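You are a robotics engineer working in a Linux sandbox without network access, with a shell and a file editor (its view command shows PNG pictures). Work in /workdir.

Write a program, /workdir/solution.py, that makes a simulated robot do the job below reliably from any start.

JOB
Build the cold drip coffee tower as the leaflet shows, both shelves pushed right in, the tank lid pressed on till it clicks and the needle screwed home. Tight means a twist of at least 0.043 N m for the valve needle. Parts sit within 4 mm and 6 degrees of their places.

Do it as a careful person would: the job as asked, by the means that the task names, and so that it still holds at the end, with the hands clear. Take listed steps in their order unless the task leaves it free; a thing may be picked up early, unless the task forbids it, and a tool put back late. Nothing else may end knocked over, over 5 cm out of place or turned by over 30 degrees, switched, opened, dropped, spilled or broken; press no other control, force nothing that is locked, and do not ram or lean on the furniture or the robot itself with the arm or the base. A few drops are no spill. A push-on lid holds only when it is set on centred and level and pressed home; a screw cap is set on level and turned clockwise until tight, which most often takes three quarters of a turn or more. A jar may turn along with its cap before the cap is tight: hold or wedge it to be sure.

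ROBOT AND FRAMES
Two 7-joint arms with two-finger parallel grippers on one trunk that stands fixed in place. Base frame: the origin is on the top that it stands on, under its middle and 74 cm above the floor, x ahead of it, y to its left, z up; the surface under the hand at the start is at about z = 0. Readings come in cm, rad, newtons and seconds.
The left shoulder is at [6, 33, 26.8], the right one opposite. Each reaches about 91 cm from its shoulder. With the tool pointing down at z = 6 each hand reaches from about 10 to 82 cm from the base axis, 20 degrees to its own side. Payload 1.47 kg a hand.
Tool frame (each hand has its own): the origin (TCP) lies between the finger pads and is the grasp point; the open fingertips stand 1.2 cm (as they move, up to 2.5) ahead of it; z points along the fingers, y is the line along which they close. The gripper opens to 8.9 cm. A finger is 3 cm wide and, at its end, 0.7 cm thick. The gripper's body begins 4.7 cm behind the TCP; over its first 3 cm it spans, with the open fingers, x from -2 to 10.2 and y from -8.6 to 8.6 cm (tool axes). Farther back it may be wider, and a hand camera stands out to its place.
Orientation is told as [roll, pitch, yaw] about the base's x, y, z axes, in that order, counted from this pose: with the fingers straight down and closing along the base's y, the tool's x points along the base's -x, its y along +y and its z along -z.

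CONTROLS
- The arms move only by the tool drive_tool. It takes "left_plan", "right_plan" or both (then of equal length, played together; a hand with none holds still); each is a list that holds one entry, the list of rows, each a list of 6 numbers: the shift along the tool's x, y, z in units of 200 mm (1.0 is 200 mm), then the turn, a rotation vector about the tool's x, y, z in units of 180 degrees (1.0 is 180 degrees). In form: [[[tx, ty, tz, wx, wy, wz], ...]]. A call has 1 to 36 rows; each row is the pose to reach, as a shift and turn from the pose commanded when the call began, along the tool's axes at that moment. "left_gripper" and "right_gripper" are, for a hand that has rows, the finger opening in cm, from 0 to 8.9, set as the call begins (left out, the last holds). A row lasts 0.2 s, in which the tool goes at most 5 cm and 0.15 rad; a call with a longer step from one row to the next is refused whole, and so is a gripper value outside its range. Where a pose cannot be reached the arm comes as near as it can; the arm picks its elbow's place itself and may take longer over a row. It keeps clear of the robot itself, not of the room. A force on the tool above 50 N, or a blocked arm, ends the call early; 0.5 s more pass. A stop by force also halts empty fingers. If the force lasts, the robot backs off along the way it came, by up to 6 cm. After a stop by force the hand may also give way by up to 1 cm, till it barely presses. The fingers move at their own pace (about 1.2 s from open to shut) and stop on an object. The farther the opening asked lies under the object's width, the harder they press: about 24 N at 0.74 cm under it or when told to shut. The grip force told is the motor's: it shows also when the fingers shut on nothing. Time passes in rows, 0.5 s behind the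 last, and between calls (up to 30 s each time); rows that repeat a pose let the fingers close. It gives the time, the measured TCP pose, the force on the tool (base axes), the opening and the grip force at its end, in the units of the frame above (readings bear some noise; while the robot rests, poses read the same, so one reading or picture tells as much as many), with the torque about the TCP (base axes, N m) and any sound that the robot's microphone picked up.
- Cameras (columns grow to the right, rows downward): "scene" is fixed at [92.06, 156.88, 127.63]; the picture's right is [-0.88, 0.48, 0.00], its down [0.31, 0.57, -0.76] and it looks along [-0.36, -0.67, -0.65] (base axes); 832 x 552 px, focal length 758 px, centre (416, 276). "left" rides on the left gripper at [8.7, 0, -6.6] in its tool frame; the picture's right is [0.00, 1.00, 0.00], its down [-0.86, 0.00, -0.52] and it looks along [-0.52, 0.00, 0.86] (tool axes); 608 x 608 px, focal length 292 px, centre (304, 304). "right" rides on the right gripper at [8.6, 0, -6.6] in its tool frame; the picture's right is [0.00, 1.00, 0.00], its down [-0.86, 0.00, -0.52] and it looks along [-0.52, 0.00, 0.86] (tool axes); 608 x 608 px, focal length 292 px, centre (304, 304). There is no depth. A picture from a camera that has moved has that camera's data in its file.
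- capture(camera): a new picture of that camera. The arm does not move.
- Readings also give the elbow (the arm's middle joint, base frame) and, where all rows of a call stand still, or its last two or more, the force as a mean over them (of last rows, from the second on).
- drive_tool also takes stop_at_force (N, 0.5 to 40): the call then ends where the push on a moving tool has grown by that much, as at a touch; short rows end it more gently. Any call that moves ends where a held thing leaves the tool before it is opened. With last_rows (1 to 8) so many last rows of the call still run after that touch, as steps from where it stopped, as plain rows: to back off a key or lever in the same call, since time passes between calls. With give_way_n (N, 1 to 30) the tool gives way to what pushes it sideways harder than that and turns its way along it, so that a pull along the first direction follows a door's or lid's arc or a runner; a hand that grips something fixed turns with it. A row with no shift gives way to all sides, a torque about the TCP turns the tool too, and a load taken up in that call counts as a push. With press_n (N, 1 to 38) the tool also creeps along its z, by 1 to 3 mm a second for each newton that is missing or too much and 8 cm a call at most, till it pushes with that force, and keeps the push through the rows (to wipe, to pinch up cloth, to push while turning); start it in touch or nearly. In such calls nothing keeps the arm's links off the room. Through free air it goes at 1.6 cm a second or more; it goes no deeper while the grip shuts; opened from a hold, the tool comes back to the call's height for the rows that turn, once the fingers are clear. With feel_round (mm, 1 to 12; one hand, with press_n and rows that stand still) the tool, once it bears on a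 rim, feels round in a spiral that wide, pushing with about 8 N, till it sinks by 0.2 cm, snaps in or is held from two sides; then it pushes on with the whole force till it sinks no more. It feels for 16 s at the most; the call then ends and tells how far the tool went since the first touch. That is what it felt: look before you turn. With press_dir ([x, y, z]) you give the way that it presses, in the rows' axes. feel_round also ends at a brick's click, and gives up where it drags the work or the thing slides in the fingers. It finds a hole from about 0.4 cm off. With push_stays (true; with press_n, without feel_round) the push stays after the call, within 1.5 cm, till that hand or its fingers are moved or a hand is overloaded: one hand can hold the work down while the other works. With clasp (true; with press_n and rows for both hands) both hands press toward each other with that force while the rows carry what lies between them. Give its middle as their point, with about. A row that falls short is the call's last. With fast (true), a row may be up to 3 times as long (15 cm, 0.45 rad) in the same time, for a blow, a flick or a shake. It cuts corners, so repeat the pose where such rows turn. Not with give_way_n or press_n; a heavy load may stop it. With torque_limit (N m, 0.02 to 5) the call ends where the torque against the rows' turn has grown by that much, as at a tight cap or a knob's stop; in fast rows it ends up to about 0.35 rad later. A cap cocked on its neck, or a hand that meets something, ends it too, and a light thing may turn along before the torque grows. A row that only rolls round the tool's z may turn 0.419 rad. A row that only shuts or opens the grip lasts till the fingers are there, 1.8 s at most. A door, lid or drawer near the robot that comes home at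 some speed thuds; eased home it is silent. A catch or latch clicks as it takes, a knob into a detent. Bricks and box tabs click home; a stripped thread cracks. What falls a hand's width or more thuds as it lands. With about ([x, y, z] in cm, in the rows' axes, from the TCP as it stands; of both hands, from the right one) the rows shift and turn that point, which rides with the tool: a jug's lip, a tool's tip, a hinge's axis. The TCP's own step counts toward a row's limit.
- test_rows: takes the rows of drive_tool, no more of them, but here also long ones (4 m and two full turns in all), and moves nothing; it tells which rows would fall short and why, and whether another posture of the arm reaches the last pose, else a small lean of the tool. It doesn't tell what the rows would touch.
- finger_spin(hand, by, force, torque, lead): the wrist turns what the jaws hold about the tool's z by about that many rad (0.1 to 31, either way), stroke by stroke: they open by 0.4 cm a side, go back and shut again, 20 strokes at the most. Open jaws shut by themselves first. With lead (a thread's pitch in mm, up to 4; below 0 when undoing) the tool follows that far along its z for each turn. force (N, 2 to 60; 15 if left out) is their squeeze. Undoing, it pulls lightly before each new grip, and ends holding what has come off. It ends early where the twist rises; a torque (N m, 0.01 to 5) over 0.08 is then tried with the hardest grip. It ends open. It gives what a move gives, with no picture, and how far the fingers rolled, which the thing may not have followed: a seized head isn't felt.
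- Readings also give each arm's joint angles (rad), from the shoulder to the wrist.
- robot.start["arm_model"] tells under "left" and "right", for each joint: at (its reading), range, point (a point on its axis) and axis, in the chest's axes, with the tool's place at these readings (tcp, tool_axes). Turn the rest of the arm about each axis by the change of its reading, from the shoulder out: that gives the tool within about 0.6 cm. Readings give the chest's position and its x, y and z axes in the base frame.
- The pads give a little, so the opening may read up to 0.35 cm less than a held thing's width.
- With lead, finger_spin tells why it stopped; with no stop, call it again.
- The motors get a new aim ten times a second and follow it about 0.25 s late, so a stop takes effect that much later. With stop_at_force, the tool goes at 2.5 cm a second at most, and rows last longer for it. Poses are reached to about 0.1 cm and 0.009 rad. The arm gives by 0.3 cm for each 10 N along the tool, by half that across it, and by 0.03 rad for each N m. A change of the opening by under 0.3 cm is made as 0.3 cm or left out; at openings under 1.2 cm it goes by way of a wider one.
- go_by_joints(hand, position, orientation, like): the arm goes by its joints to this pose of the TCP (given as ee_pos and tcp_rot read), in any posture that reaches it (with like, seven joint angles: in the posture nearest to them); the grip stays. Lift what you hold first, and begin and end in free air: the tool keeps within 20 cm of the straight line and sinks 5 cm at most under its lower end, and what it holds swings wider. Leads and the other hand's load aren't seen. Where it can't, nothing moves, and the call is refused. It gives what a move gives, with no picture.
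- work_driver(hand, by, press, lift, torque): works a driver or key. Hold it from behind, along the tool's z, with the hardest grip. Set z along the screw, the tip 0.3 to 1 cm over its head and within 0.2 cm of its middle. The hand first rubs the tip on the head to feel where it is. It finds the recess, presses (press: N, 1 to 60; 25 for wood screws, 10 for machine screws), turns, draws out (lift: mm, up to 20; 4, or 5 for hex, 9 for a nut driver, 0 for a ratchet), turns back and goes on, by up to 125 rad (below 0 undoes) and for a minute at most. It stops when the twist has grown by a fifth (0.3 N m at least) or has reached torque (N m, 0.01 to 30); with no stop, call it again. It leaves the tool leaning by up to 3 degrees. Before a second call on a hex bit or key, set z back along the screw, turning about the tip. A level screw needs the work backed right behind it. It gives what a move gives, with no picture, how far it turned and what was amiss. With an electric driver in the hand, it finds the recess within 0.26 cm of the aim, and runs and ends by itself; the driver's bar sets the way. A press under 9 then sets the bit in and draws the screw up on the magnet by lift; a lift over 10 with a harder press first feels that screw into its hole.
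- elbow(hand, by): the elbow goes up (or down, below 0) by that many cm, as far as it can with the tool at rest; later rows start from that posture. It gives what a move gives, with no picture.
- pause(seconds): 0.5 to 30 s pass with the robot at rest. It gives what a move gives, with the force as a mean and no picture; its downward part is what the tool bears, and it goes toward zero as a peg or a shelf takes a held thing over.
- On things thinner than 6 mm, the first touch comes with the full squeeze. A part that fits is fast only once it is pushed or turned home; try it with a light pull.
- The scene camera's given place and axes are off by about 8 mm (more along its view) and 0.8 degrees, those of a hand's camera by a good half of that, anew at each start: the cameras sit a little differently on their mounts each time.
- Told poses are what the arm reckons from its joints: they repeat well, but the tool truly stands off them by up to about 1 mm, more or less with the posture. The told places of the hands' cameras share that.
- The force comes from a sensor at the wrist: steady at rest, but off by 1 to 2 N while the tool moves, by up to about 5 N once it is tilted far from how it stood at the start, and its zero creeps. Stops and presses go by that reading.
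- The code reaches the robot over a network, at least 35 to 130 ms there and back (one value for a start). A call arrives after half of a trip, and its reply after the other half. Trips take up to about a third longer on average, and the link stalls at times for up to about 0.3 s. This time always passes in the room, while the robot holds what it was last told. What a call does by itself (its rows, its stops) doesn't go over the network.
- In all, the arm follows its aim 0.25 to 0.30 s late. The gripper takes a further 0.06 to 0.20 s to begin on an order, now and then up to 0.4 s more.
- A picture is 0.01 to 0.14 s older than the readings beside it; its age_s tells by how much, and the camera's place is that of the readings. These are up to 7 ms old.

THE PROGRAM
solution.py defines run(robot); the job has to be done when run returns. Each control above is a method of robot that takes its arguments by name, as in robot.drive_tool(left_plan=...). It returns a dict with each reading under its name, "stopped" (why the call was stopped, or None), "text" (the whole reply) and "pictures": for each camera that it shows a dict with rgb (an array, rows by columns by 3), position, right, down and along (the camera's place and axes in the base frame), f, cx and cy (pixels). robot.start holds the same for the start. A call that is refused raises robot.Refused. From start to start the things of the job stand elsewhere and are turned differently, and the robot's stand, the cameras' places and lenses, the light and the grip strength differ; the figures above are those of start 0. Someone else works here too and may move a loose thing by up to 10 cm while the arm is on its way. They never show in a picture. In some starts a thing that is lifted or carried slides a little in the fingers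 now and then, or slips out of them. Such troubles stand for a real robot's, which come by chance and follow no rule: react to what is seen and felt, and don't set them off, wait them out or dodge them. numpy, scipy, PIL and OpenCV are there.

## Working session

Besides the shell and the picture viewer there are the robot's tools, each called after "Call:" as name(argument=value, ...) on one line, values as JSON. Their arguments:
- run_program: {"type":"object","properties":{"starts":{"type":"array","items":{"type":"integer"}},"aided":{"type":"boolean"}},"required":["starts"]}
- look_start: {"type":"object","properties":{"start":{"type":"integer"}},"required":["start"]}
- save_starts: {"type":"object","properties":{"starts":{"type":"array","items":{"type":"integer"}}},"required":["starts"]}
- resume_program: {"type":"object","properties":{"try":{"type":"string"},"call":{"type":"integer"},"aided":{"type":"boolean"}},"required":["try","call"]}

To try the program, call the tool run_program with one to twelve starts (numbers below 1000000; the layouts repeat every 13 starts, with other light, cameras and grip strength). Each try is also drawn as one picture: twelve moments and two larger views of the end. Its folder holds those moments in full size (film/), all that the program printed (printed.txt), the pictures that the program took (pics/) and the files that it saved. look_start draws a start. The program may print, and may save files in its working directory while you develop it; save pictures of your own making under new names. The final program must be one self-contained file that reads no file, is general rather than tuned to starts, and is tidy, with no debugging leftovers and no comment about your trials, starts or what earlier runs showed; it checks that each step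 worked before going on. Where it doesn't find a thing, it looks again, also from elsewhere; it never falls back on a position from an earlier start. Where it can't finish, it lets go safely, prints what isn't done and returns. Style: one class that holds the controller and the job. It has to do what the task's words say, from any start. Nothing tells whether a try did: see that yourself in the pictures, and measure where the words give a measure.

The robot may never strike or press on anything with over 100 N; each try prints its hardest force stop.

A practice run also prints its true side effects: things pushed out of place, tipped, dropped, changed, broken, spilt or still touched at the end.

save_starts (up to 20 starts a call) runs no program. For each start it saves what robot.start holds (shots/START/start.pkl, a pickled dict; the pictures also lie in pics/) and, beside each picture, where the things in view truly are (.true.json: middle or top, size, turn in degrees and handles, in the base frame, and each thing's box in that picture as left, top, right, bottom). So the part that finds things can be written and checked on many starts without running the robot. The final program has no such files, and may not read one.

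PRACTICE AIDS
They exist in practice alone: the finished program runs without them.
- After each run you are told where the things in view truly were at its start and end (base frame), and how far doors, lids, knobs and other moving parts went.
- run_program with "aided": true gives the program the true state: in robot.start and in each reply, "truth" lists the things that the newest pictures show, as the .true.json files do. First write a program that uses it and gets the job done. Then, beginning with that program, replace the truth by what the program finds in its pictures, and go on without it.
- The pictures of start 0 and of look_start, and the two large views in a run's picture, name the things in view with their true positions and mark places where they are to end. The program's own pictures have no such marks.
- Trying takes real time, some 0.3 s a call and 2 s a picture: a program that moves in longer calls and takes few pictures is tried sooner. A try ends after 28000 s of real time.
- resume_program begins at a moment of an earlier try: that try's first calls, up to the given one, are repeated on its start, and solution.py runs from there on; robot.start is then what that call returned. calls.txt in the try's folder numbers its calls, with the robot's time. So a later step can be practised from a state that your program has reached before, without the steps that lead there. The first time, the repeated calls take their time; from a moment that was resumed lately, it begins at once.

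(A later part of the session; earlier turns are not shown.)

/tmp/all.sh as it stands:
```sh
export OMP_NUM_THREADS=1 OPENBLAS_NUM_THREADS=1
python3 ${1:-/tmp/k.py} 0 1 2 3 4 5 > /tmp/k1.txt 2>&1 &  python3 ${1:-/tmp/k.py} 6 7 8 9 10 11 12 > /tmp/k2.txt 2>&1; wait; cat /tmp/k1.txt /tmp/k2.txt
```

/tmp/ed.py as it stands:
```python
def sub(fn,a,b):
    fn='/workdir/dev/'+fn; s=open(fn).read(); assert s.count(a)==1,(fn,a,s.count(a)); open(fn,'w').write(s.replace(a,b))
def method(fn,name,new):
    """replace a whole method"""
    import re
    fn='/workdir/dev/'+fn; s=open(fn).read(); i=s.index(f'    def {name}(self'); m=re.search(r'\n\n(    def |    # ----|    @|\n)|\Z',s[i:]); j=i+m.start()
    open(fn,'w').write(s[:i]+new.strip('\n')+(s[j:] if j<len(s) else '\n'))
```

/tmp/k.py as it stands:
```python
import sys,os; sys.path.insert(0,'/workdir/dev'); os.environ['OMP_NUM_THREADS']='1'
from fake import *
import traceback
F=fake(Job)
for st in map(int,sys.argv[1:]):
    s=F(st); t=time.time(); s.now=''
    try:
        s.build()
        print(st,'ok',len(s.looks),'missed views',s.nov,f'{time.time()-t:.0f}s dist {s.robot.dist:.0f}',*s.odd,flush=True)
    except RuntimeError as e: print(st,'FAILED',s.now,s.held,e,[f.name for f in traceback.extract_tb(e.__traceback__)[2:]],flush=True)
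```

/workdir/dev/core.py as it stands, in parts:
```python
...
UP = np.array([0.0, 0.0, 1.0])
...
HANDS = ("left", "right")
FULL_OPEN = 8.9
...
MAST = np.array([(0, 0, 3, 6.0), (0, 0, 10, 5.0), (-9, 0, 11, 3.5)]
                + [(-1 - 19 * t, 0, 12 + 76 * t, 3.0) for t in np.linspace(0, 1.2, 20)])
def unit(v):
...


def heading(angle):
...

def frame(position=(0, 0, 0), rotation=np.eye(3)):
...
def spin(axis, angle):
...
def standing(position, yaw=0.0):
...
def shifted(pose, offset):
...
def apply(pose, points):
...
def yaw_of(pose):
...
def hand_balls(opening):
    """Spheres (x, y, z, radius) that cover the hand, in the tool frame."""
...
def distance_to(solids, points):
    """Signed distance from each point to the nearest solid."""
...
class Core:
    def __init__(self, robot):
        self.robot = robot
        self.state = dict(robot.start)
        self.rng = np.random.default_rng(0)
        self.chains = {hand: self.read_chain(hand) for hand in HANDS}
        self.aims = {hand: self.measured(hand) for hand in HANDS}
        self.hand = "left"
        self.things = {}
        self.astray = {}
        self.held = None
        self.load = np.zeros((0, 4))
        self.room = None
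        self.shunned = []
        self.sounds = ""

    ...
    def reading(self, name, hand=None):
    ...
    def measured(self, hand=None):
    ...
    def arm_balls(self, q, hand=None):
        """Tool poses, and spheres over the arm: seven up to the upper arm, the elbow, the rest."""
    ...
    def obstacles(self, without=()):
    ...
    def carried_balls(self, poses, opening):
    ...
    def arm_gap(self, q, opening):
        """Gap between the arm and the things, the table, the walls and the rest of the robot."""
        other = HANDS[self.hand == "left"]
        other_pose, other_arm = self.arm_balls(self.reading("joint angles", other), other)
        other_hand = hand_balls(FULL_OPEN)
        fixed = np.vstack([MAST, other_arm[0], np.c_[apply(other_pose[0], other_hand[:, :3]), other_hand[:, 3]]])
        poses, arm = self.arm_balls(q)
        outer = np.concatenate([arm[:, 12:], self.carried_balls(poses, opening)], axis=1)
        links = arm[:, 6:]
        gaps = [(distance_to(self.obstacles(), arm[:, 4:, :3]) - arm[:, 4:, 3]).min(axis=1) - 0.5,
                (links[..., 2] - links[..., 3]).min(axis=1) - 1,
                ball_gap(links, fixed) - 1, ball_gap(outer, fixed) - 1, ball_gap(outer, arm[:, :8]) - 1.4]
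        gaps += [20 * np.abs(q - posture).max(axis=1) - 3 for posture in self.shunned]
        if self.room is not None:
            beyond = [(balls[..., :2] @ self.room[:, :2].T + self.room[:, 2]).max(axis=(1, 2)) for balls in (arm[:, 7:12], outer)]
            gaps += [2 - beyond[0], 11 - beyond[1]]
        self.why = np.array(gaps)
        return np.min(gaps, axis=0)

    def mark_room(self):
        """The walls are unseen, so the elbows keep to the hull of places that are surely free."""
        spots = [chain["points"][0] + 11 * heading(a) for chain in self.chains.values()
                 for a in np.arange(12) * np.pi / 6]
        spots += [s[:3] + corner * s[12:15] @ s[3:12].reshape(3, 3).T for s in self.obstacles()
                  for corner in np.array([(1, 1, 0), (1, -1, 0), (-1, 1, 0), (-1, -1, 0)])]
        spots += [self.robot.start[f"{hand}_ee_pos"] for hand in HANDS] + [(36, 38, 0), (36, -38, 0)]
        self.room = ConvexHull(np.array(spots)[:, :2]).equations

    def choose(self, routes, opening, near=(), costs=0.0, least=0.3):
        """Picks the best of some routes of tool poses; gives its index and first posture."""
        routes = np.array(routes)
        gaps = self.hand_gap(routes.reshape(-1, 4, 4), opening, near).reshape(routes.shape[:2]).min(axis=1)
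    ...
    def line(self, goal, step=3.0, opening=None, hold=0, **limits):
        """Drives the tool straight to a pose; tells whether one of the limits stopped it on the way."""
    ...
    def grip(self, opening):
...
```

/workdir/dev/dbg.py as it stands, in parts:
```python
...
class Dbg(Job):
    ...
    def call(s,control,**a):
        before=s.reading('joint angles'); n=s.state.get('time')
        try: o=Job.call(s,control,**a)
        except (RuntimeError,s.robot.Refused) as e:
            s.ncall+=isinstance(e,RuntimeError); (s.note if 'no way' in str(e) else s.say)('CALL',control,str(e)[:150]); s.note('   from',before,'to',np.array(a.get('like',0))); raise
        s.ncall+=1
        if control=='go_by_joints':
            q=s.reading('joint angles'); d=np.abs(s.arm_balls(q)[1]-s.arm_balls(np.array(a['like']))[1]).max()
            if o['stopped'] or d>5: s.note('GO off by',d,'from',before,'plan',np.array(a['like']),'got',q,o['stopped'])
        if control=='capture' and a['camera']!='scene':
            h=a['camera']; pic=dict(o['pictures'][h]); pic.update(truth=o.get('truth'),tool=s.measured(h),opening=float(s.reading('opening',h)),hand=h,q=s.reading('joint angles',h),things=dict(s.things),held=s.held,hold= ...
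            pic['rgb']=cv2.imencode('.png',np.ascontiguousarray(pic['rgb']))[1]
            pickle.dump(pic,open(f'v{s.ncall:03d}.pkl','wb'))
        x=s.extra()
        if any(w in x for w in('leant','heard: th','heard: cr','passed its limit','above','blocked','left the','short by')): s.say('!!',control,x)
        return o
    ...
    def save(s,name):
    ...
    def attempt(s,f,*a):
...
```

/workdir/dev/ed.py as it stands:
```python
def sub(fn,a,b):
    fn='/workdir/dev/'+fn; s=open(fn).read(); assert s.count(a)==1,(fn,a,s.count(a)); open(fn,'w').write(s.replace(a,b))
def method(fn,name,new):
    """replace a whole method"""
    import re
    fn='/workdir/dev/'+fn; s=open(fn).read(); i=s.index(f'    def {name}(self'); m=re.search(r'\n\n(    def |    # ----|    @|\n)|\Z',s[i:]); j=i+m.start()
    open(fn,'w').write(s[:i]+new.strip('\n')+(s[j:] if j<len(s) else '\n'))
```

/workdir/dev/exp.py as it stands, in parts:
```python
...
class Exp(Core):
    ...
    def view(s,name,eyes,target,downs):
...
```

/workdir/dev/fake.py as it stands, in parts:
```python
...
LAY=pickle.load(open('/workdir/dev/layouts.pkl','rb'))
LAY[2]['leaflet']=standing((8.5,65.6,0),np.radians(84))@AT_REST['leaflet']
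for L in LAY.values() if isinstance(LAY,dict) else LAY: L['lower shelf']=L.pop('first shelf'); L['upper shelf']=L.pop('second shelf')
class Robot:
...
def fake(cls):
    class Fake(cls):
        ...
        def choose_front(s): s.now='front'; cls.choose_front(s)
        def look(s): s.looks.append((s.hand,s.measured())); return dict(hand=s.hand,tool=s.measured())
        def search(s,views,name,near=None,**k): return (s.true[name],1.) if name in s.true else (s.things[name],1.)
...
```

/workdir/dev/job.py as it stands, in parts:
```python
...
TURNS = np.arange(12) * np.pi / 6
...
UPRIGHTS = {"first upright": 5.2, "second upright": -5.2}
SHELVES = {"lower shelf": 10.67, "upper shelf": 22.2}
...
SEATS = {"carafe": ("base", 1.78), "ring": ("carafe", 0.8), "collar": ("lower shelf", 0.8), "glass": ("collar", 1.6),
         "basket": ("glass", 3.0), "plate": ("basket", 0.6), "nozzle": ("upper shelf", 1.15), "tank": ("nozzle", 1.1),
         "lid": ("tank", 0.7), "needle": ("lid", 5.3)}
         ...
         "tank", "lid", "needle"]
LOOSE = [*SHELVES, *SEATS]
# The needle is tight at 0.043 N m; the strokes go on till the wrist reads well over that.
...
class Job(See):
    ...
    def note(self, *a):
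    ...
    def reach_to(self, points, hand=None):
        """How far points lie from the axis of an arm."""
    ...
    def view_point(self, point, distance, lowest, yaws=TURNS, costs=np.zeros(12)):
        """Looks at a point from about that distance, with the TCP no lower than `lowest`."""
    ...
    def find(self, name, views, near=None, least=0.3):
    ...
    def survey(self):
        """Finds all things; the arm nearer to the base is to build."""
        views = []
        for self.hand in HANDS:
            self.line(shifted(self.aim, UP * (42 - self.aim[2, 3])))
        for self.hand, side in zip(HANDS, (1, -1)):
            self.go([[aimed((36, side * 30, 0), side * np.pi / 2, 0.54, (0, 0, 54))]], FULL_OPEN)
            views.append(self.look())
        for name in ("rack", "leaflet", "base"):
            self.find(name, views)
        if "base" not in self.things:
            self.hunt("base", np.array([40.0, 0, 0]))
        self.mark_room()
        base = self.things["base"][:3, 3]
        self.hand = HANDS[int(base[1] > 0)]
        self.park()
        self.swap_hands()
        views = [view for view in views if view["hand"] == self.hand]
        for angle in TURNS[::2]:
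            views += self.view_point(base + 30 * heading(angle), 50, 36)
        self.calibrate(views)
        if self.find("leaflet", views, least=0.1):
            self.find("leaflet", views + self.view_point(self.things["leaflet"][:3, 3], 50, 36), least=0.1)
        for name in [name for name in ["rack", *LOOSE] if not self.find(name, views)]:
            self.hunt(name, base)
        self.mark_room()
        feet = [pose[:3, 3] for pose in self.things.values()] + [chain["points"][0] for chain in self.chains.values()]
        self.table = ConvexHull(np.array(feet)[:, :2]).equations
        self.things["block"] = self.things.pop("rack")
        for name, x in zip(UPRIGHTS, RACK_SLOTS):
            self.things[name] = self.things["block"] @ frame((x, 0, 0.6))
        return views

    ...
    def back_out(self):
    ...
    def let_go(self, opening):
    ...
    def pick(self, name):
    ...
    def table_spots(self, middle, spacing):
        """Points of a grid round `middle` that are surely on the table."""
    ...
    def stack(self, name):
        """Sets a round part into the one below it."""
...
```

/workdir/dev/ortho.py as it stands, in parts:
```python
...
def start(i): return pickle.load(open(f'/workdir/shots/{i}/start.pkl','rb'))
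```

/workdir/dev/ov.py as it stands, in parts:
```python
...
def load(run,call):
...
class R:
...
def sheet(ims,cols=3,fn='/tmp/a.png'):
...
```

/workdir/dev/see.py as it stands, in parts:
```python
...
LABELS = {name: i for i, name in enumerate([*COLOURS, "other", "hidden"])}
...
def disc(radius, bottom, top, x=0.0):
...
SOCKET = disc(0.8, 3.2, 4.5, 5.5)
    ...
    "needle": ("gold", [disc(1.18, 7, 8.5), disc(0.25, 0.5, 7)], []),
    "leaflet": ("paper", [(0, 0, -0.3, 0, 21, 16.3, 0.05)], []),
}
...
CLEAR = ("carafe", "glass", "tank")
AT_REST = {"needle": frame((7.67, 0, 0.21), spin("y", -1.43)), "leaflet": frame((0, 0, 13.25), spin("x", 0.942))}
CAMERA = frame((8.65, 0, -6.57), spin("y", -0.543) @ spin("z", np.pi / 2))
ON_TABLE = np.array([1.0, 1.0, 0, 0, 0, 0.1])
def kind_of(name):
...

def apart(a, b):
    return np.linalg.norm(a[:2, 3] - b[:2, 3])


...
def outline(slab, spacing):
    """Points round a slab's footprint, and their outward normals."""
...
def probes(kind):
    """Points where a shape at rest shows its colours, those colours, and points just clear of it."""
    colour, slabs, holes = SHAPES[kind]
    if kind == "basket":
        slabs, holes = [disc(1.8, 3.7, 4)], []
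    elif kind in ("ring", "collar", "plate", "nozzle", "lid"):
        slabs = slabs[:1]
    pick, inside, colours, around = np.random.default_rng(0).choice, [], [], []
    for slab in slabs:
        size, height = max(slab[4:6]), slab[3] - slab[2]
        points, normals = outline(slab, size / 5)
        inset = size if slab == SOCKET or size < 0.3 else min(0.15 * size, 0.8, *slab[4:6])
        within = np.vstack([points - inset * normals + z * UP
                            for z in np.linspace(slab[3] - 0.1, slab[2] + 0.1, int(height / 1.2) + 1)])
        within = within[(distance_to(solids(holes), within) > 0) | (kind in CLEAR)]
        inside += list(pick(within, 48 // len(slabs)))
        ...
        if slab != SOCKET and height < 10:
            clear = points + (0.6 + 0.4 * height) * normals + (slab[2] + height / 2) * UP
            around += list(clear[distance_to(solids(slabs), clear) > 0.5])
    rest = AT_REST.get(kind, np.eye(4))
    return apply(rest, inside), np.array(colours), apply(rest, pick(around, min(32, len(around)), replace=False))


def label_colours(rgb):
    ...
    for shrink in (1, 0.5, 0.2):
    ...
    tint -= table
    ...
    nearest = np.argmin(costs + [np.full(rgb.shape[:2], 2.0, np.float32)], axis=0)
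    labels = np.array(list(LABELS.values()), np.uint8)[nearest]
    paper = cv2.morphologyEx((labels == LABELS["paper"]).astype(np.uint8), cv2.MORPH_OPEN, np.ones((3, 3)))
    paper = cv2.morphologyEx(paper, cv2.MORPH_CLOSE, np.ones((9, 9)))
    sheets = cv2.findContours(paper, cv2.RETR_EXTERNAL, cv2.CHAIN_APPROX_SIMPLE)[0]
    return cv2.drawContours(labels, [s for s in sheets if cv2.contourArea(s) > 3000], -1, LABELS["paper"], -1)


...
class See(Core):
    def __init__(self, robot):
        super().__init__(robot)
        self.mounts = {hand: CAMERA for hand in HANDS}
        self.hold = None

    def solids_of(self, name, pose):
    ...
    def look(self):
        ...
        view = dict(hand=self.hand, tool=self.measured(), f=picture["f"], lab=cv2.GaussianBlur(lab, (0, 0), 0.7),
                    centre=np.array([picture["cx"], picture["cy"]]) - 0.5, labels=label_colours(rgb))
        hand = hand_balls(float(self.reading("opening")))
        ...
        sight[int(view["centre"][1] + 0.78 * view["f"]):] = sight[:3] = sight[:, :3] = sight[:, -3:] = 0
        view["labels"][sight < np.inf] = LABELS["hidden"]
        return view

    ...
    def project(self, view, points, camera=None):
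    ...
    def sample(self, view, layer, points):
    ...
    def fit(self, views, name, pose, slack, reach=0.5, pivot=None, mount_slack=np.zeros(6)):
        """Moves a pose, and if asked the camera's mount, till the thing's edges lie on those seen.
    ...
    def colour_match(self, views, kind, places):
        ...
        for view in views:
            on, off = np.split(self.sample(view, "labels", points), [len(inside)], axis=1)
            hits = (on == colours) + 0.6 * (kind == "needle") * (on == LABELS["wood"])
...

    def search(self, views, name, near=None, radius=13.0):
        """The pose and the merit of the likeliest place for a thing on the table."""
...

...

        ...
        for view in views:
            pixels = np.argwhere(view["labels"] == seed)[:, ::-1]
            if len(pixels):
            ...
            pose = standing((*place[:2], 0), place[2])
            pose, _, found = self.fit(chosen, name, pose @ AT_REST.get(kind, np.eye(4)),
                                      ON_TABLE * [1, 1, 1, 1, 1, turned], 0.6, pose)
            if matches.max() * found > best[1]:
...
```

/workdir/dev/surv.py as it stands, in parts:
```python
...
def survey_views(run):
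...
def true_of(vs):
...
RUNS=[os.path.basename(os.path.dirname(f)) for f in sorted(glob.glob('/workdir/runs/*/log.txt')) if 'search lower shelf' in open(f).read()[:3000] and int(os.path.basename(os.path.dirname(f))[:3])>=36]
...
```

```bash
cd /workdir; cat > /tmp/e.py <<'E'
import sys; sys.path.insert(0,'/workdir/dev')
from ed import *
sub('see.py','(0, 0, -0.3, 0, 21, 16.3, 0.05)','(0, 0, -0.3, 0, 21, 14.85, 0.05)')
sub('see.py','frame((0, 0, 13.25), spin("x", 0.942))','frame((0, 0, 13.6), spin("x", 1.04))')
sub('see.py','''    labels = np.array(list(LABELS.values()), np.uint8)[nearest]
    paper = cv2.morphologyEx((labels == LABELS["paper"]).astype(np.uint8), cv2.MORPH_OPEN, np.ones((3, 3)))
    paper = cv2.morphologyEx(paper, cv2.MORPH_CLOSE, np.ones((9, 9)))
    sheets = cv2.findContours(paper, cv2.RETR_EXTERNAL, cv2.CHAIN_APPROX_SIMPLE)[0]
    return cv2.drawContours(labels, [s for s in sheets if cv2.contourArea(s) > 3000], -1, LABELS["paper"], -1)
''','''    return np.array(list(LABELS.values()), np.uint8)[nearest]


def label_print(rgb):
    """Labels as paper the wide patches that are dense with fine dark marks."""
    light = np.log(cv2.GaussianBlur(rgb.astype(np.float32), (0, 0), 0.7).mean(axis=2) + 8)
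    ink = cv2.morphologyEx(light, cv2.MORPH_BLACKHAT, np.ones((7, 7))) > 0.15
    dense = (cv2.GaussianBlur(ink.astype(np.float32), (0, 0), 6) > 0.035).astype(np.uint8)
    return LABELS["paper"] * cv2.morphologyEx(dense, cv2.MORPH_OPEN, cv2.getStructuringElement(cv2.MORPH_ELLIPSE, (31, 31)))
''')
sub('see.py','labels=label_colours(rgb))','labels=label_colours(rgb),\n                    print=label_print(rgb))')
sub('see.py','view["labels"][sight < np.inf] = LABELS["hidden"]','view["labels"][sight < np.inf] = view["print"][sight < np.inf] = LABELS["hidden"]')
sub('see.py','''        inset = size if slab == SOCKET or size < 0.3 else min(0.15 * size, 0.8, *slab[4:6])
''','''        margin = 2.5 * (kind == "leaflet")
        inset = size if slab == SOCKET or size < 0.3 else margin + min(0.15 * size, 0.8, *slab[4:6])
''')
sub('see.py','clear = points + (0.6 + 0.4 * height) * normals','clear = points + (margin + 0.6 + 0.4 * height) * normals')
sub('see.py','''    rest = AT_REST.get(kind, np.eye(4))
''','''    if kind == "ring":
        around += list(outline(disc(1.3, 0, 0), 0.3)[0] + UP)
    rest = AT_REST.get(kind, np.eye(4))
''') if 0 else None
sub('see.py','self.sample(view, "labels", points), [len','self.sample(view, layer_of(kind), points), [len')
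sub('see.py','np.argwhere(view["labels"] == seed)','np.argwhere(view[layer_of(kind)] == seed)')
sub('see.py','''def apart(a, b):''','''def layer_of(kind):
    return "print" if kind == "leaflet" else "labels"


def apart(a, b):''')
E
python3 /tmp/e.py; cat > /tmp/c.py <<'E'
import sys; sys.path.insert(0,'/workdir/dev')
from surv import *
for run in RUNS[int(sys.argv[1])::2]:
    s,vs=survey_views(run); t=true_of(vs)['leaflet'][0]; B=standing((*t['centre'][:2],0),np.radians(t['yaw']))@frame((0,-2.12,0)); out=[]
    for V in (vs[:2],[v for v in vs[:-1] if v['hand']==s.hand],[v for v in vs if v['hand']==s.hand]):
        P,m=s.search(V,'leaflet'); D=np.linalg.inv(B)@(P if P is not None else np.eye(4)); out.append(f"{m:.2f} ({D[0,3]:.1f} {D[1,3]:.1f} y{np.degrees(yaw_of(D)):.0f})")
    print(run,*out,sep=' | ')
E
python3 /tmp/c.py 0 > /tmp/1.txt & python3 /tmp/c.py 1; wait; cat /tmp/1.txt
```

```text
036_start5 | 0.60 (0.1 -0.1 y0) | 0.70 (0.0 -0.1 y0) | 0.61 (0.0 -0.1 y1)
038_start17 | 0.22 (-1.3 3.2 y-136) | 0.66 (-0.1 0.0 y-0) | 0.64 (-0.1 0.0 y-0)
038_start6 | 0.36 (-0.7 -0.9 y0) | 0.40 (0.1 -0.4 y2) | 0.41 (-0.8 -0.9 y0)
041_start15 | 0.16 (-50.5 -20.7 y68) | 0.58 (-0.1 0.2 y0) | 0.38 (1.0 0.0 y-0)
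041_start6 | 0.33 (-18.0 9.5 y-74) | 0.34 (0.1 -1.1 y0) | 0.37 (-0.7 -0.9 y0)
044_start27 | 0.15 (-63.8 -10.6 y-102) | 0.84 (-0.0 -0.1 y0) | 0.80 (-0.0 -0.1 y0)
044_start33 | 0.24 (-5.7 6.2 y-122) | 0.76 (-0.0 0.0 y0) | 0.40 (-1.2 -1.0 y-1)
044_start35 | 0.14 (-6.1 -10.4 y131) | 0.34 (-0.7 -0.5 y1) | 0.41 (-1.5 -1.1 y-3)
044_start37 | 0.16 (-40.0 -51.8 y171) | 0.57 (0.1 -0.1 y0) | 0.26 (-0.0 -0.4 y-1)
036_start0 | 0.18 (-59.2 -25.8 y-43) | 0.69 (-0.0 0.1 y0) | 0.36 (2.0 -0.2 y4)
038_start0 | 0.22 (-63.2 -29.4 y-22) | 0.26 (-0.3 -0.8 y3) | 0.49 (0.3 -0.3 y2)
038_start21 | 0.16 (-35.3 -40.6 y7) | 0.40 (-0.1 -0.6 y-0) | 0.52 (1.0 0.0 y0)
041_start0 | 0.19 (-65.1 -17.9 y-143) | 0.34 (-1.2 -1.2 y1) | 0.32 (0.3 -0.9 y-1)
041_start16 | 0.12 (-60.9 -20.5 y-100) | 0.29 (3.2 0.2 y3) | 0.42 (0.4 -0.6 y2)
044_start26 | 0.17 (-59.2 -26.0 y-42) | 0.30 (0.3 -0.6 y0) | 0.59 (-0.0 0.0 y0)
044_start30 | 0.30 (-13.3 8.4 y-91) | 0.46 (-0.0 -0.6 y1) | 0.31 (-0.7 -1.3 y-1)
044_start34 | 0.61 (-0.0 -0.1 y-0) | 0.72 (-0.0 -0.1 y-0) | 0.60 (-0.0 -0.1 y0)
044_start36 | 0.16 (-52.3 -41.3 y-26) | 0.12 (-52.4 -32.2 y-5) | 0.34 (-0.7 -1.8 y-2)
044_start38 | 0.63 (-0.1 -0.1 y-0) | 0.29 (0.0 -1.4 y-2) | 0.31 (-0.6 -0.8 y-0)
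```

```bash
cd /workdir; cat > /tmp/b.py <<'E'
import sys; sys.path.insert(0,'/workdir/dev')
from surv import *
ims=[]
for st in (0,1,2,4,7,9):
    p=pickle.load(open(f'/workdir/shots/{st}/start.pkl','rb'))['pictures']['scene']; a=p['rgb'].copy()
    m=label_print(a)>0; cs=cv2.findContours(m.astype(np.uint8),cv2.RETR_LIST,cv2.CHAIN_APPROX_SIMPLE)[0]; cv2.drawContours(a,cs,-1,(255,0,0),2)
    ims.append(cv2.resize(a,None,fx=.6,fy=.6,interpolation=cv2.INTER_AREA))
sheet(ims,3)
E
python3 /tmp/b.py
```

```text
(no output)
```

View /tmp/a.png

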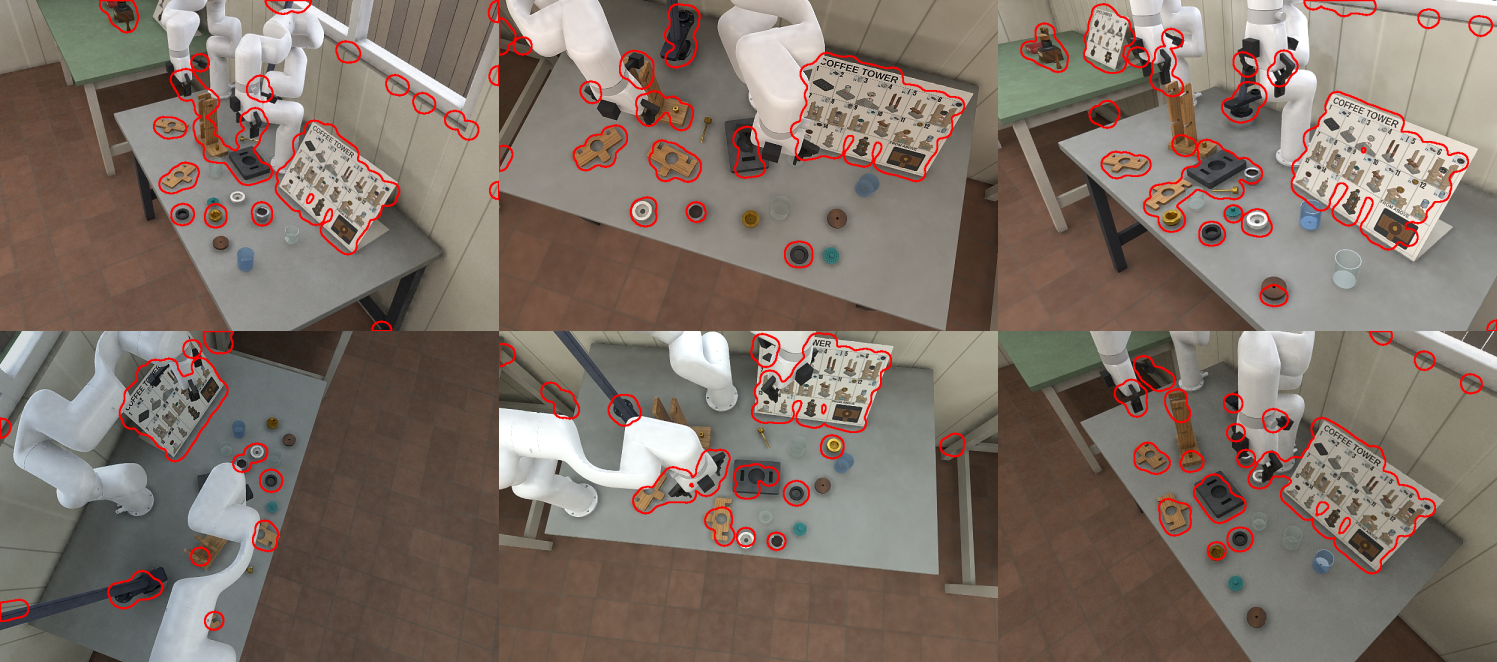

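```bash
cd /workdir; cat > /tmp/e.py <<'E'
import sys; sys.path.insert(0,'/workdir/dev')
from ed import *
method('see.py','look','''
    def look(self, camera=None):
        """A labelled picture from the working hand's camera, or from the one named."""
        camera = camera or self.hand
        picture = self.call("capture", camera=camera)["pictures"][camera]
        rgb = np.ascontiguousarray(picture["rgb"])
        lab = cv2.cvtColor(rgb.astype(np.float32) / 255, cv2.COLOR_RGB2Lab)
        tool = self.measured(camera) if camera in HANDS else frame(
            picture["position"], Rotation.from_matrix(np.c_[picture["right"], picture["down"], picture["along"]]).as_matrix())
        view = dict(hand=camera, tool=tool, f=picture["f"], centre=np.array([picture["cx"], picture["cy"]]) - 0.5,
                    lab=cv2.GaussianBlur(lab, (0, 0), 0.7), labels=label_colours(rgb), print=label_print(rgb))
        view["sight"] = self.sight_of(view)
        view["labels"][view["sight"] < np.inf] = view["print"][view["sight"] < np.inf] = LABELS["hidden"]
        return view

    def sight_of(self, view):
        """How far the camera sees at each pixel before the robot is in the way."""
        camera, sight = self.camera(view), np.full(view["labels"].shape, np.inf, np.float32)
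        covers, body = [], [MAST]
        for hand in HANDS:
            arm, balls = self.arm_balls(self.reading("joint angles", hand), hand)[1][0], hand_balls(self.reading("opening", hand))
            balls[:, :3] = apply(self.measured(hand), balls[:, :3])
            if hand == view["hand"]:
                covers = [(0.0, balls[first + np.array(part)]) for first in (0, 13)
                          for part in (range(9), (5, 8, 9), (9, 10), (10, 11))]
                sight[int(view["centre"][1] + 0.78 * view["f"]):] = 0
            body += [arm[:12]] if hand == view["hand"] else [arm, balls]
        covers += [(np.linalg.norm(ball[:3] - camera[:3, 3]), ball[None]) for ball in np.vstack(body)]
        round_ball, drawn = unit(np.random.default_rng(0).normal(size=(150, 3))), sight.copy()
        for distance, balls in sorted(covers, key=lambda cover: -cover[0]):
            points = (balls[:, None, :3] + balls[:, None, 3:] * round_ball).reshape(-1, 3)
            points = points[(points - camera[:3, 3]) @ camera[:3, 2] > 1]
            if len(points):
                cv2.fillConvexPoly(drawn, cv2.convexHull(self.project(view, points).astype(np.int32)), distance)
        sight[:3] = sight[-3:] = sight[:, :3] = sight[:, -3:] = 0
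        return np.minimum(sight, drawn)
''')
sub('see.py','self.mounts = {hand: CAMERA for hand in HANDS}','self.mounts = {"left": CAMERA, "right": CAMERA, "scene": np.eye(4)}')
sub('see.py','(31, 31)','(41, 41)')
sub('see.py','''            pose, _, found = self.fit(chosen, name, pose @ AT_REST.get(kind, np.eye(4)),
                                      ON_TABLE * [1, 1, 1, 1, 1, turned], 0.6, pose)''','''            pose, _, found = self.fit(chosen, name, pose @ AT_REST.get(kind, np.eye(4)),
                                      ON_TABLE * [1, 1, 1, 1, 1, turned], 2.5 if kind == "leaflet" else 0.6, pose)''')
E
python3 /tmp/e.py; cat > /tmp/c.py <<'E'
import sys; sys.path.insert(0,'/workdir/dev')
from surv import *
import json
def scene(st):
    r=R(); r.start=pickle.load(open(f'/workdir/shots/{st}/start.pkl','rb')); r.capture=lambda camera: r.start; s=Job(r); return s,s.look('scene')
if __name__=='__main__':
  for st in sorted(map(int,os.listdir('/workdir/shots')))[int(sys.argv[1])::2]:
    s,v=scene(st); tr=json.load(open(glob.glob(f'/workdir/shots/{st}/**/*scene.true.json',recursive=True)[0]))
    tr=tr if isinstance(tr,list) else tr['things']
    t=[t for t in tr if 'leaflet' in t['name']]
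    if not t: print(st,'no truth'); continue
    t=t[0]; B=standing((*t['centre'][:2],0),np.radians(t['yaw']))@frame((0,-2.12,0))
    P,m=s.search([v],'leaflet'); D=np.linalg.inv(B)@(P if P is not None else np.eye(4)); print(st,f"{m:.2f} ({D[0,3]:.1f} {D[1,3]:.1f} y{np.degrees(yaw_of(D)):.0f})",end=' | ')
E
python3 /tmp/c.py 0 > /tmp/1.txt & python3 /tmp/c.py 1; wait; cat /tmp/1.txt
```

```text
1 no truth
3 no truth
5 0.79 (0.8 -0.3 y0) | 7 0.65 (1.8 1.6 y2) | 9 0.59 (-0.6 -0.7 y-1) | 11 0.77 (-3.2 0.4 y-0) | 13 no truth
15 no truth
17 no truth
19 no truth
21 0.83 (0.0 0.4 y0) | 23 no truth
25 0.70 (-0.7 0.4 y-1) | 32 no truth
1000 0.64 (2.9 0.4 y2) | 0 no truth
2 no truth
4 0.39 (-0.4 -2.2 y2) | 6 no truth
8 0.67 (-1.2 0.1 y-0) | 10 no truth
12 0.68 (0.4 -0.7 y-0) | 14 no truth
16 no truth
18 0.26 (-0.0 -0.3 y-6) | 20 0.78 (0.5 1.7 y1) | 22 no truth
24 0.74 (1.9 -1.6 y0) | 26 no truth
45 no truth
5004 0.64 (-1.4 2.9 y-0) | 
```

```bash
cd /workdir; sed -i "s/    if not t: print(st,'no truth'); continue/    if t: continue\n    L=LAY[st%13]['leaflet']; t=[dict(centre=L[:3,3],yaw=np.degrees(yaw_of(L)))]/" /tmp/c.py; python3 /tmp/c.py 0 > /tmp/1.txt & python3 /tmp/c.py 1; wait; cat /tmp/1.txt
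```

```text
1 0.76 (-0.1 -0.3 y-0) | 3 0.55 (-0.3 -3.0 y0) | 13 0.72 (-2.8 -1.7 y-0) | 15 0.66 (0.6 -2.0 y3) | 17 0.54 (0.3 0.7 y0) | 19 0.39 (5.4 -7.4 y-4) | 23 0.31 (-2.5 -2.9 y-7) | 32 0.68 (0.1 0.5 y1) | 0 0.80 (-1.0 -0.5 y-1) | 2 0.49 (-3.9 -2.0 y2) | 6 0.36 (-0.5 -5.3 y19) | 10 0.71 (-3.9 -1.4 y-0) | 14 0.78 (-0.6 -3.1 y1) | 16 0.55 (-1.2 1.6 y-0) | 22 0.86 (0.7 -0.3 y-1) | 26 0.60 (0.4 0.9 y-1) | 45 0.68 (0.8 0.2 y-1) | 
```

```bash
cd /workdir; cat > /tmp/b.py <<'E'
import sys; sys.path.insert(0,'/workdir/dev')
from surv import *
ims=[]
for run in RUNS[-9:]+['041_start15','041_start16','041_start6']:
    s,vs=survey_views(run); t=true_of(vs)['leaflet'][0]; B=standing((*t['centre'][:2],0),np.radians(t['yaw']))@frame((0,-2.12,0))
    if run.endswith('33'):
        s.hand='left'; P,arm=s.arm_balls(np.array([-1.38,-0.39,0.12,1.92,0.1,1.62,0.39])); b=np.vstack([arm[0],s.carried_balls(P,8.9)[0]]); L=apply(np.linalg.inv(B),b[:,:3]); i=(L[:,1]+b[:,3]).argmax(); print(i,L[i],b[i,3])
    g=np.stack(np.meshgrid(np.arange(-125,55,.5),np.arange(60,-75,-.5),[0]),-1)[:,:,0]; W=apply(B,g); acc=[]
    for v in vs:
        px=s.project(v,W).astype(np.float32); a=cv2.remap(v['rgb'],px,None,cv2.INTER_LINEAR).astype(float); cam=s.camera(v)
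        a[(s.sample(v,'sight',W)<np.inf)|((W-cam[:3,3])@cam[:3,2]<5)]=np.nan; acc.append(a)
    a=np.nan_to_num(np.nanmedian(acc,axis=0)).astype(np.uint8).copy()
    s.things={k:p for k,p in load(run,sorted(glob.glob(f'/workdir/runs/{run}/v*.pkl'))[len(vs)][-7:-4])['things'].items()}; s.things['leaflet']=B@AT_REST['leaflet']; s.mark_room()
    d=(W[...,:2]@s.room[:,:2].T+s.room[:,2]).max(-1); a[np.abs(d)<.4]=(255,0,0); a[np.abs(d-7)<.3]=(255,255,0); a[distance_to(s.solids_of('leaflet',s.things['leaflet']),W+25*UP)<1]=(0,255,0)
    ims.append(a)
sheet(ims,4)
E
python3 /tmp/b.py 2>/dev/null
```

```text
46 [ 2.41 20.25 47.62] 2.0
```

View /tmp/a.png

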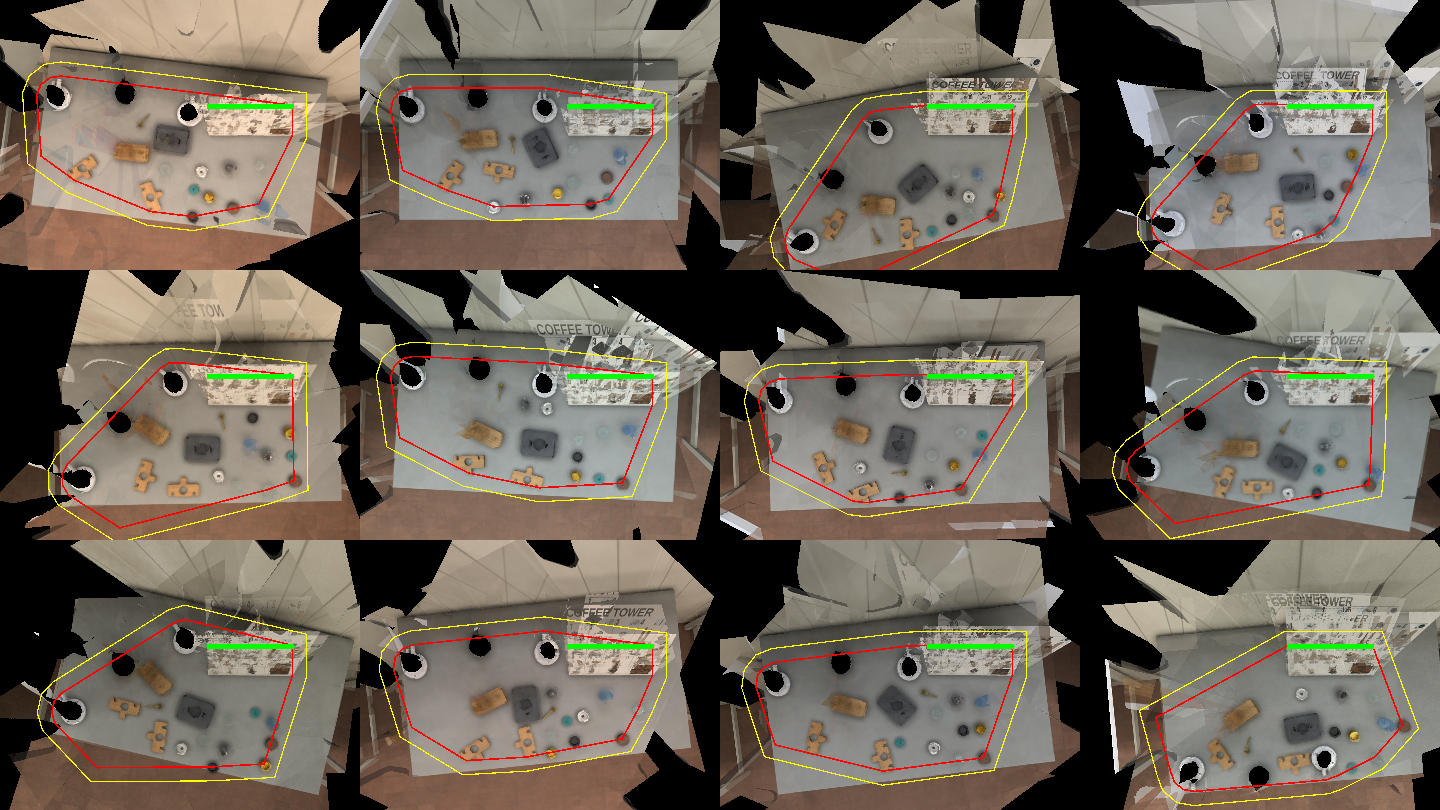

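```bash
cd /workdir; cat > /tmp/e.py <<'E'
import sys; sys.path.insert(0,'/workdir/dev')
from ed import *
sub('core.py','''        if self.room is not None:
            beyond = [(balls[..., :2] @ self.room[:, :2].T + self.room[:, 2]).max(axis=(1, 2)) for balls in (arm[:, 7:12], outer)]
            gaps += [2 - beyond[0], 11 - beyond[1]]
        self.why = np.array(gaps)
''','''        gaps += [(leeway - balls[..., :2] @ self.room[:, :2].T - self.room[:, 2]).min(axis=(1, 2))
                 for balls, leeway in ((arm[:, 7:12], 2), (outer, self.leeway))]
''')
sub('core.py','''        self.room = ConvexHull(np.array(spots)[:, :2]).equations
''','''        self.room = ConvexHull(np.array(spots)[:, :2]).equations
        # The hand may go farther out, but not on the side to which the leaflet turns its back.
        back = unit(self.things["leaflet"][:2, 1]) if "leaflet" in self.things else np.zeros(2)
        self.leeway = np.where(self.room[:, :2] @ back > 0.3, 4.5, 11)
''')
sub('core.py','self.room = None\n','self.room = self.leeway = None\n')
sub('core.py','"""The walls are unseen, so the elbows keep to the hull of places that are surely free."""','"""The walls are not measured, so the elbows keep to the hull of places that are surely free."""')
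sub('job.py','''        views = []
        for self.hand in HANDS:
            self.line(''','''        views, scene = [], self.look("scene")
        self.find("leaflet", [scene], least=0.2)
        self.mark_room()
        for self.hand in HANDS:
            self.line(''')
sub('job.py','''        for name in ("rack", "leaflet", "base"):
''','''        for name in ("rack", "base"):
''')
sub('job.py','''        if self.find("leaflet", views, least=0.1):
            self.find("leaflet", views + self.view_point(self.things["leaflet"][:3, 3], 50, 36), least=0.1)
        for name in [name for name in ["rack", *LOOSE] if not self.find(name, views)]:
''','''        if "leaflet" in self.things or self.find("leaflet", [scene, *views], least=0.2):
            views += self.view_point(self.things["leaflet"][:3, 3], 50, 36)
            self.find("leaflet", [scene, *views], self.things["leaflet"][:3, 3])
            self.mark_room()
        for name in [name for name in ["rack", *LOOSE] if not self.find(name, views)]:
''')
sub('job.py','LOOSE = [*SHELVES, *SEATS]','''# The ring is sought last, since the basket's rim looks much like it.
LOOSE = [*SHELVES, *sorted(SEATS, key="ring".__eq__)]''')
sub('dbg.py',"if control=='capture' and a['camera']!='scene':","if control=='capture' and a['camera']=='scene': pickle.dump(o['pictures']['scene'],open('scene.pkl','wb'))\n        elif control=='capture':")
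E
python3 /tmp/e.py; cat > dev/drop.py <<'E'
import sys
sys.path.insert(0,'/workdir/dev')
from dbg import *
def run(robot):
    s=Dbg(robot); s.attempt(go,s)
def go(s):
    views=s.survey(); s.save('surveyed'); rng=np.random.default_rng(int(abs(s.things['base'][0,3])*1000))
    for name in ['tank','glass','basket','carafe','plate','nozzle','collar','lid','ring','needle','first upright']:
        try:
            home=s.things[name]; s.pick(name); h=rng.uniform(3,26)
            spots=s.table_spots(s.things['base'][:3,3],3.); d=distance_to(s.obstacles(),spots+UP); ok=(s.reach_to(spots)>25)&(s.reach_to(spots)<60)&(np.linalg.norm(spots,axis=1)>20)&(s.reach_to(spots,HANDS[s.hand=='left'])>20)
            inner=-(spots[:,:2]@s.table[:,:2].T+s.table[:,2]).max(1)
            spot=spots[np.argmax(np.minimum(d,inner+6)*ok)]
            rest=home.copy(); rest[:2,3]=0
            s.go([[standing(spot+h*UP,y)@rest@np.linalg.inv(s.hold)] for y in TURNS],FULL_OPEN,least=1)
            w=float(s.reading('opening')); s.held=None; s.load=np.zeros((0,4))
            s.line(shifted(s.aim,3*heading(rng.uniform(0,6.3))+UP),step=1.,opening=min(8.9,w+3))
            s.call('pause',seconds=2); s.grip(8.9)
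            for yaws,dist in ((TURNS[:6],30),(TURNS[6:],40)): s.view_point(spot,dist,28 if name in UPRIGHTS else 21,yaws)
            t=[t for t in s.state['truth'] if t['name'].split()[-1]==kind_of(name)]; t=min(t,key=lambda t:np.linalg.norm(t['centre'][:2]-spot[:2])) if t else None
            s.note('DROP',name,f'h{h:.0f}',t and (np.round(t['centre'][:2]-spot[:2],1).tolist(),t['centre'][2],'tilt',t['tilt'],'yaw',t['yaw']))
            if t:
                s.things[name]=standing((*t['centre'][:2],0))
                if name in UPRIGHTS: s.things.pop(name)
        except RuntimeError as e:
            s.note('ERR',name,e); s.back_out()
            if s.held: s.let_go(8.9)
E
cp dev/drop.py solution.py; export OMP_NUM_THREADS=1; timeout 500 bash /tmp/all.sh 2>&1 | tail -5
```

```text
    views = self.survey()
  File "/workdir/dev/job.py", line 143, in survey
    views, scene = [], self.look("scene")
                       ~~~~~~~~~^^^^^^^^^
TypeError: fake.<locals>.Fake.look() takes 1 positional argument but 2 were given
```

```bash
cd /workdir; sed -i 's/def look(s): s.looks/def look(s,c=None): s.looks/' dev/fake.py; python3 - <<'E'
import sys,pickle; sys.path.insert(0,'/workdir/dev')
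s=open('/workdir/dev/fake.py').read()
s=s.replace("for L in LAY.values() if isinstance(LAY,dict) else LAY: L['lower shelf']","for L in LAY.values() if isinstance(LAY,dict) else LAY: L['leaflet']=standing(L['leaflet'][:3,3]*[1,1,0],yaw_of(L['leaflet']))@frame((0,-2.12,0))@AT_REST['leaflet']; L['lower shelf']")
open('/workdir/dev/fake.py','w').write(s)
E
cp /tmp/k.py dev/k.py; cp /tmp/all.sh dev/all.sh; (bash /tmp/all.sh > /tmp/all.txt 2>&1 &) ; sleep 1
```

```text
(no output)
```

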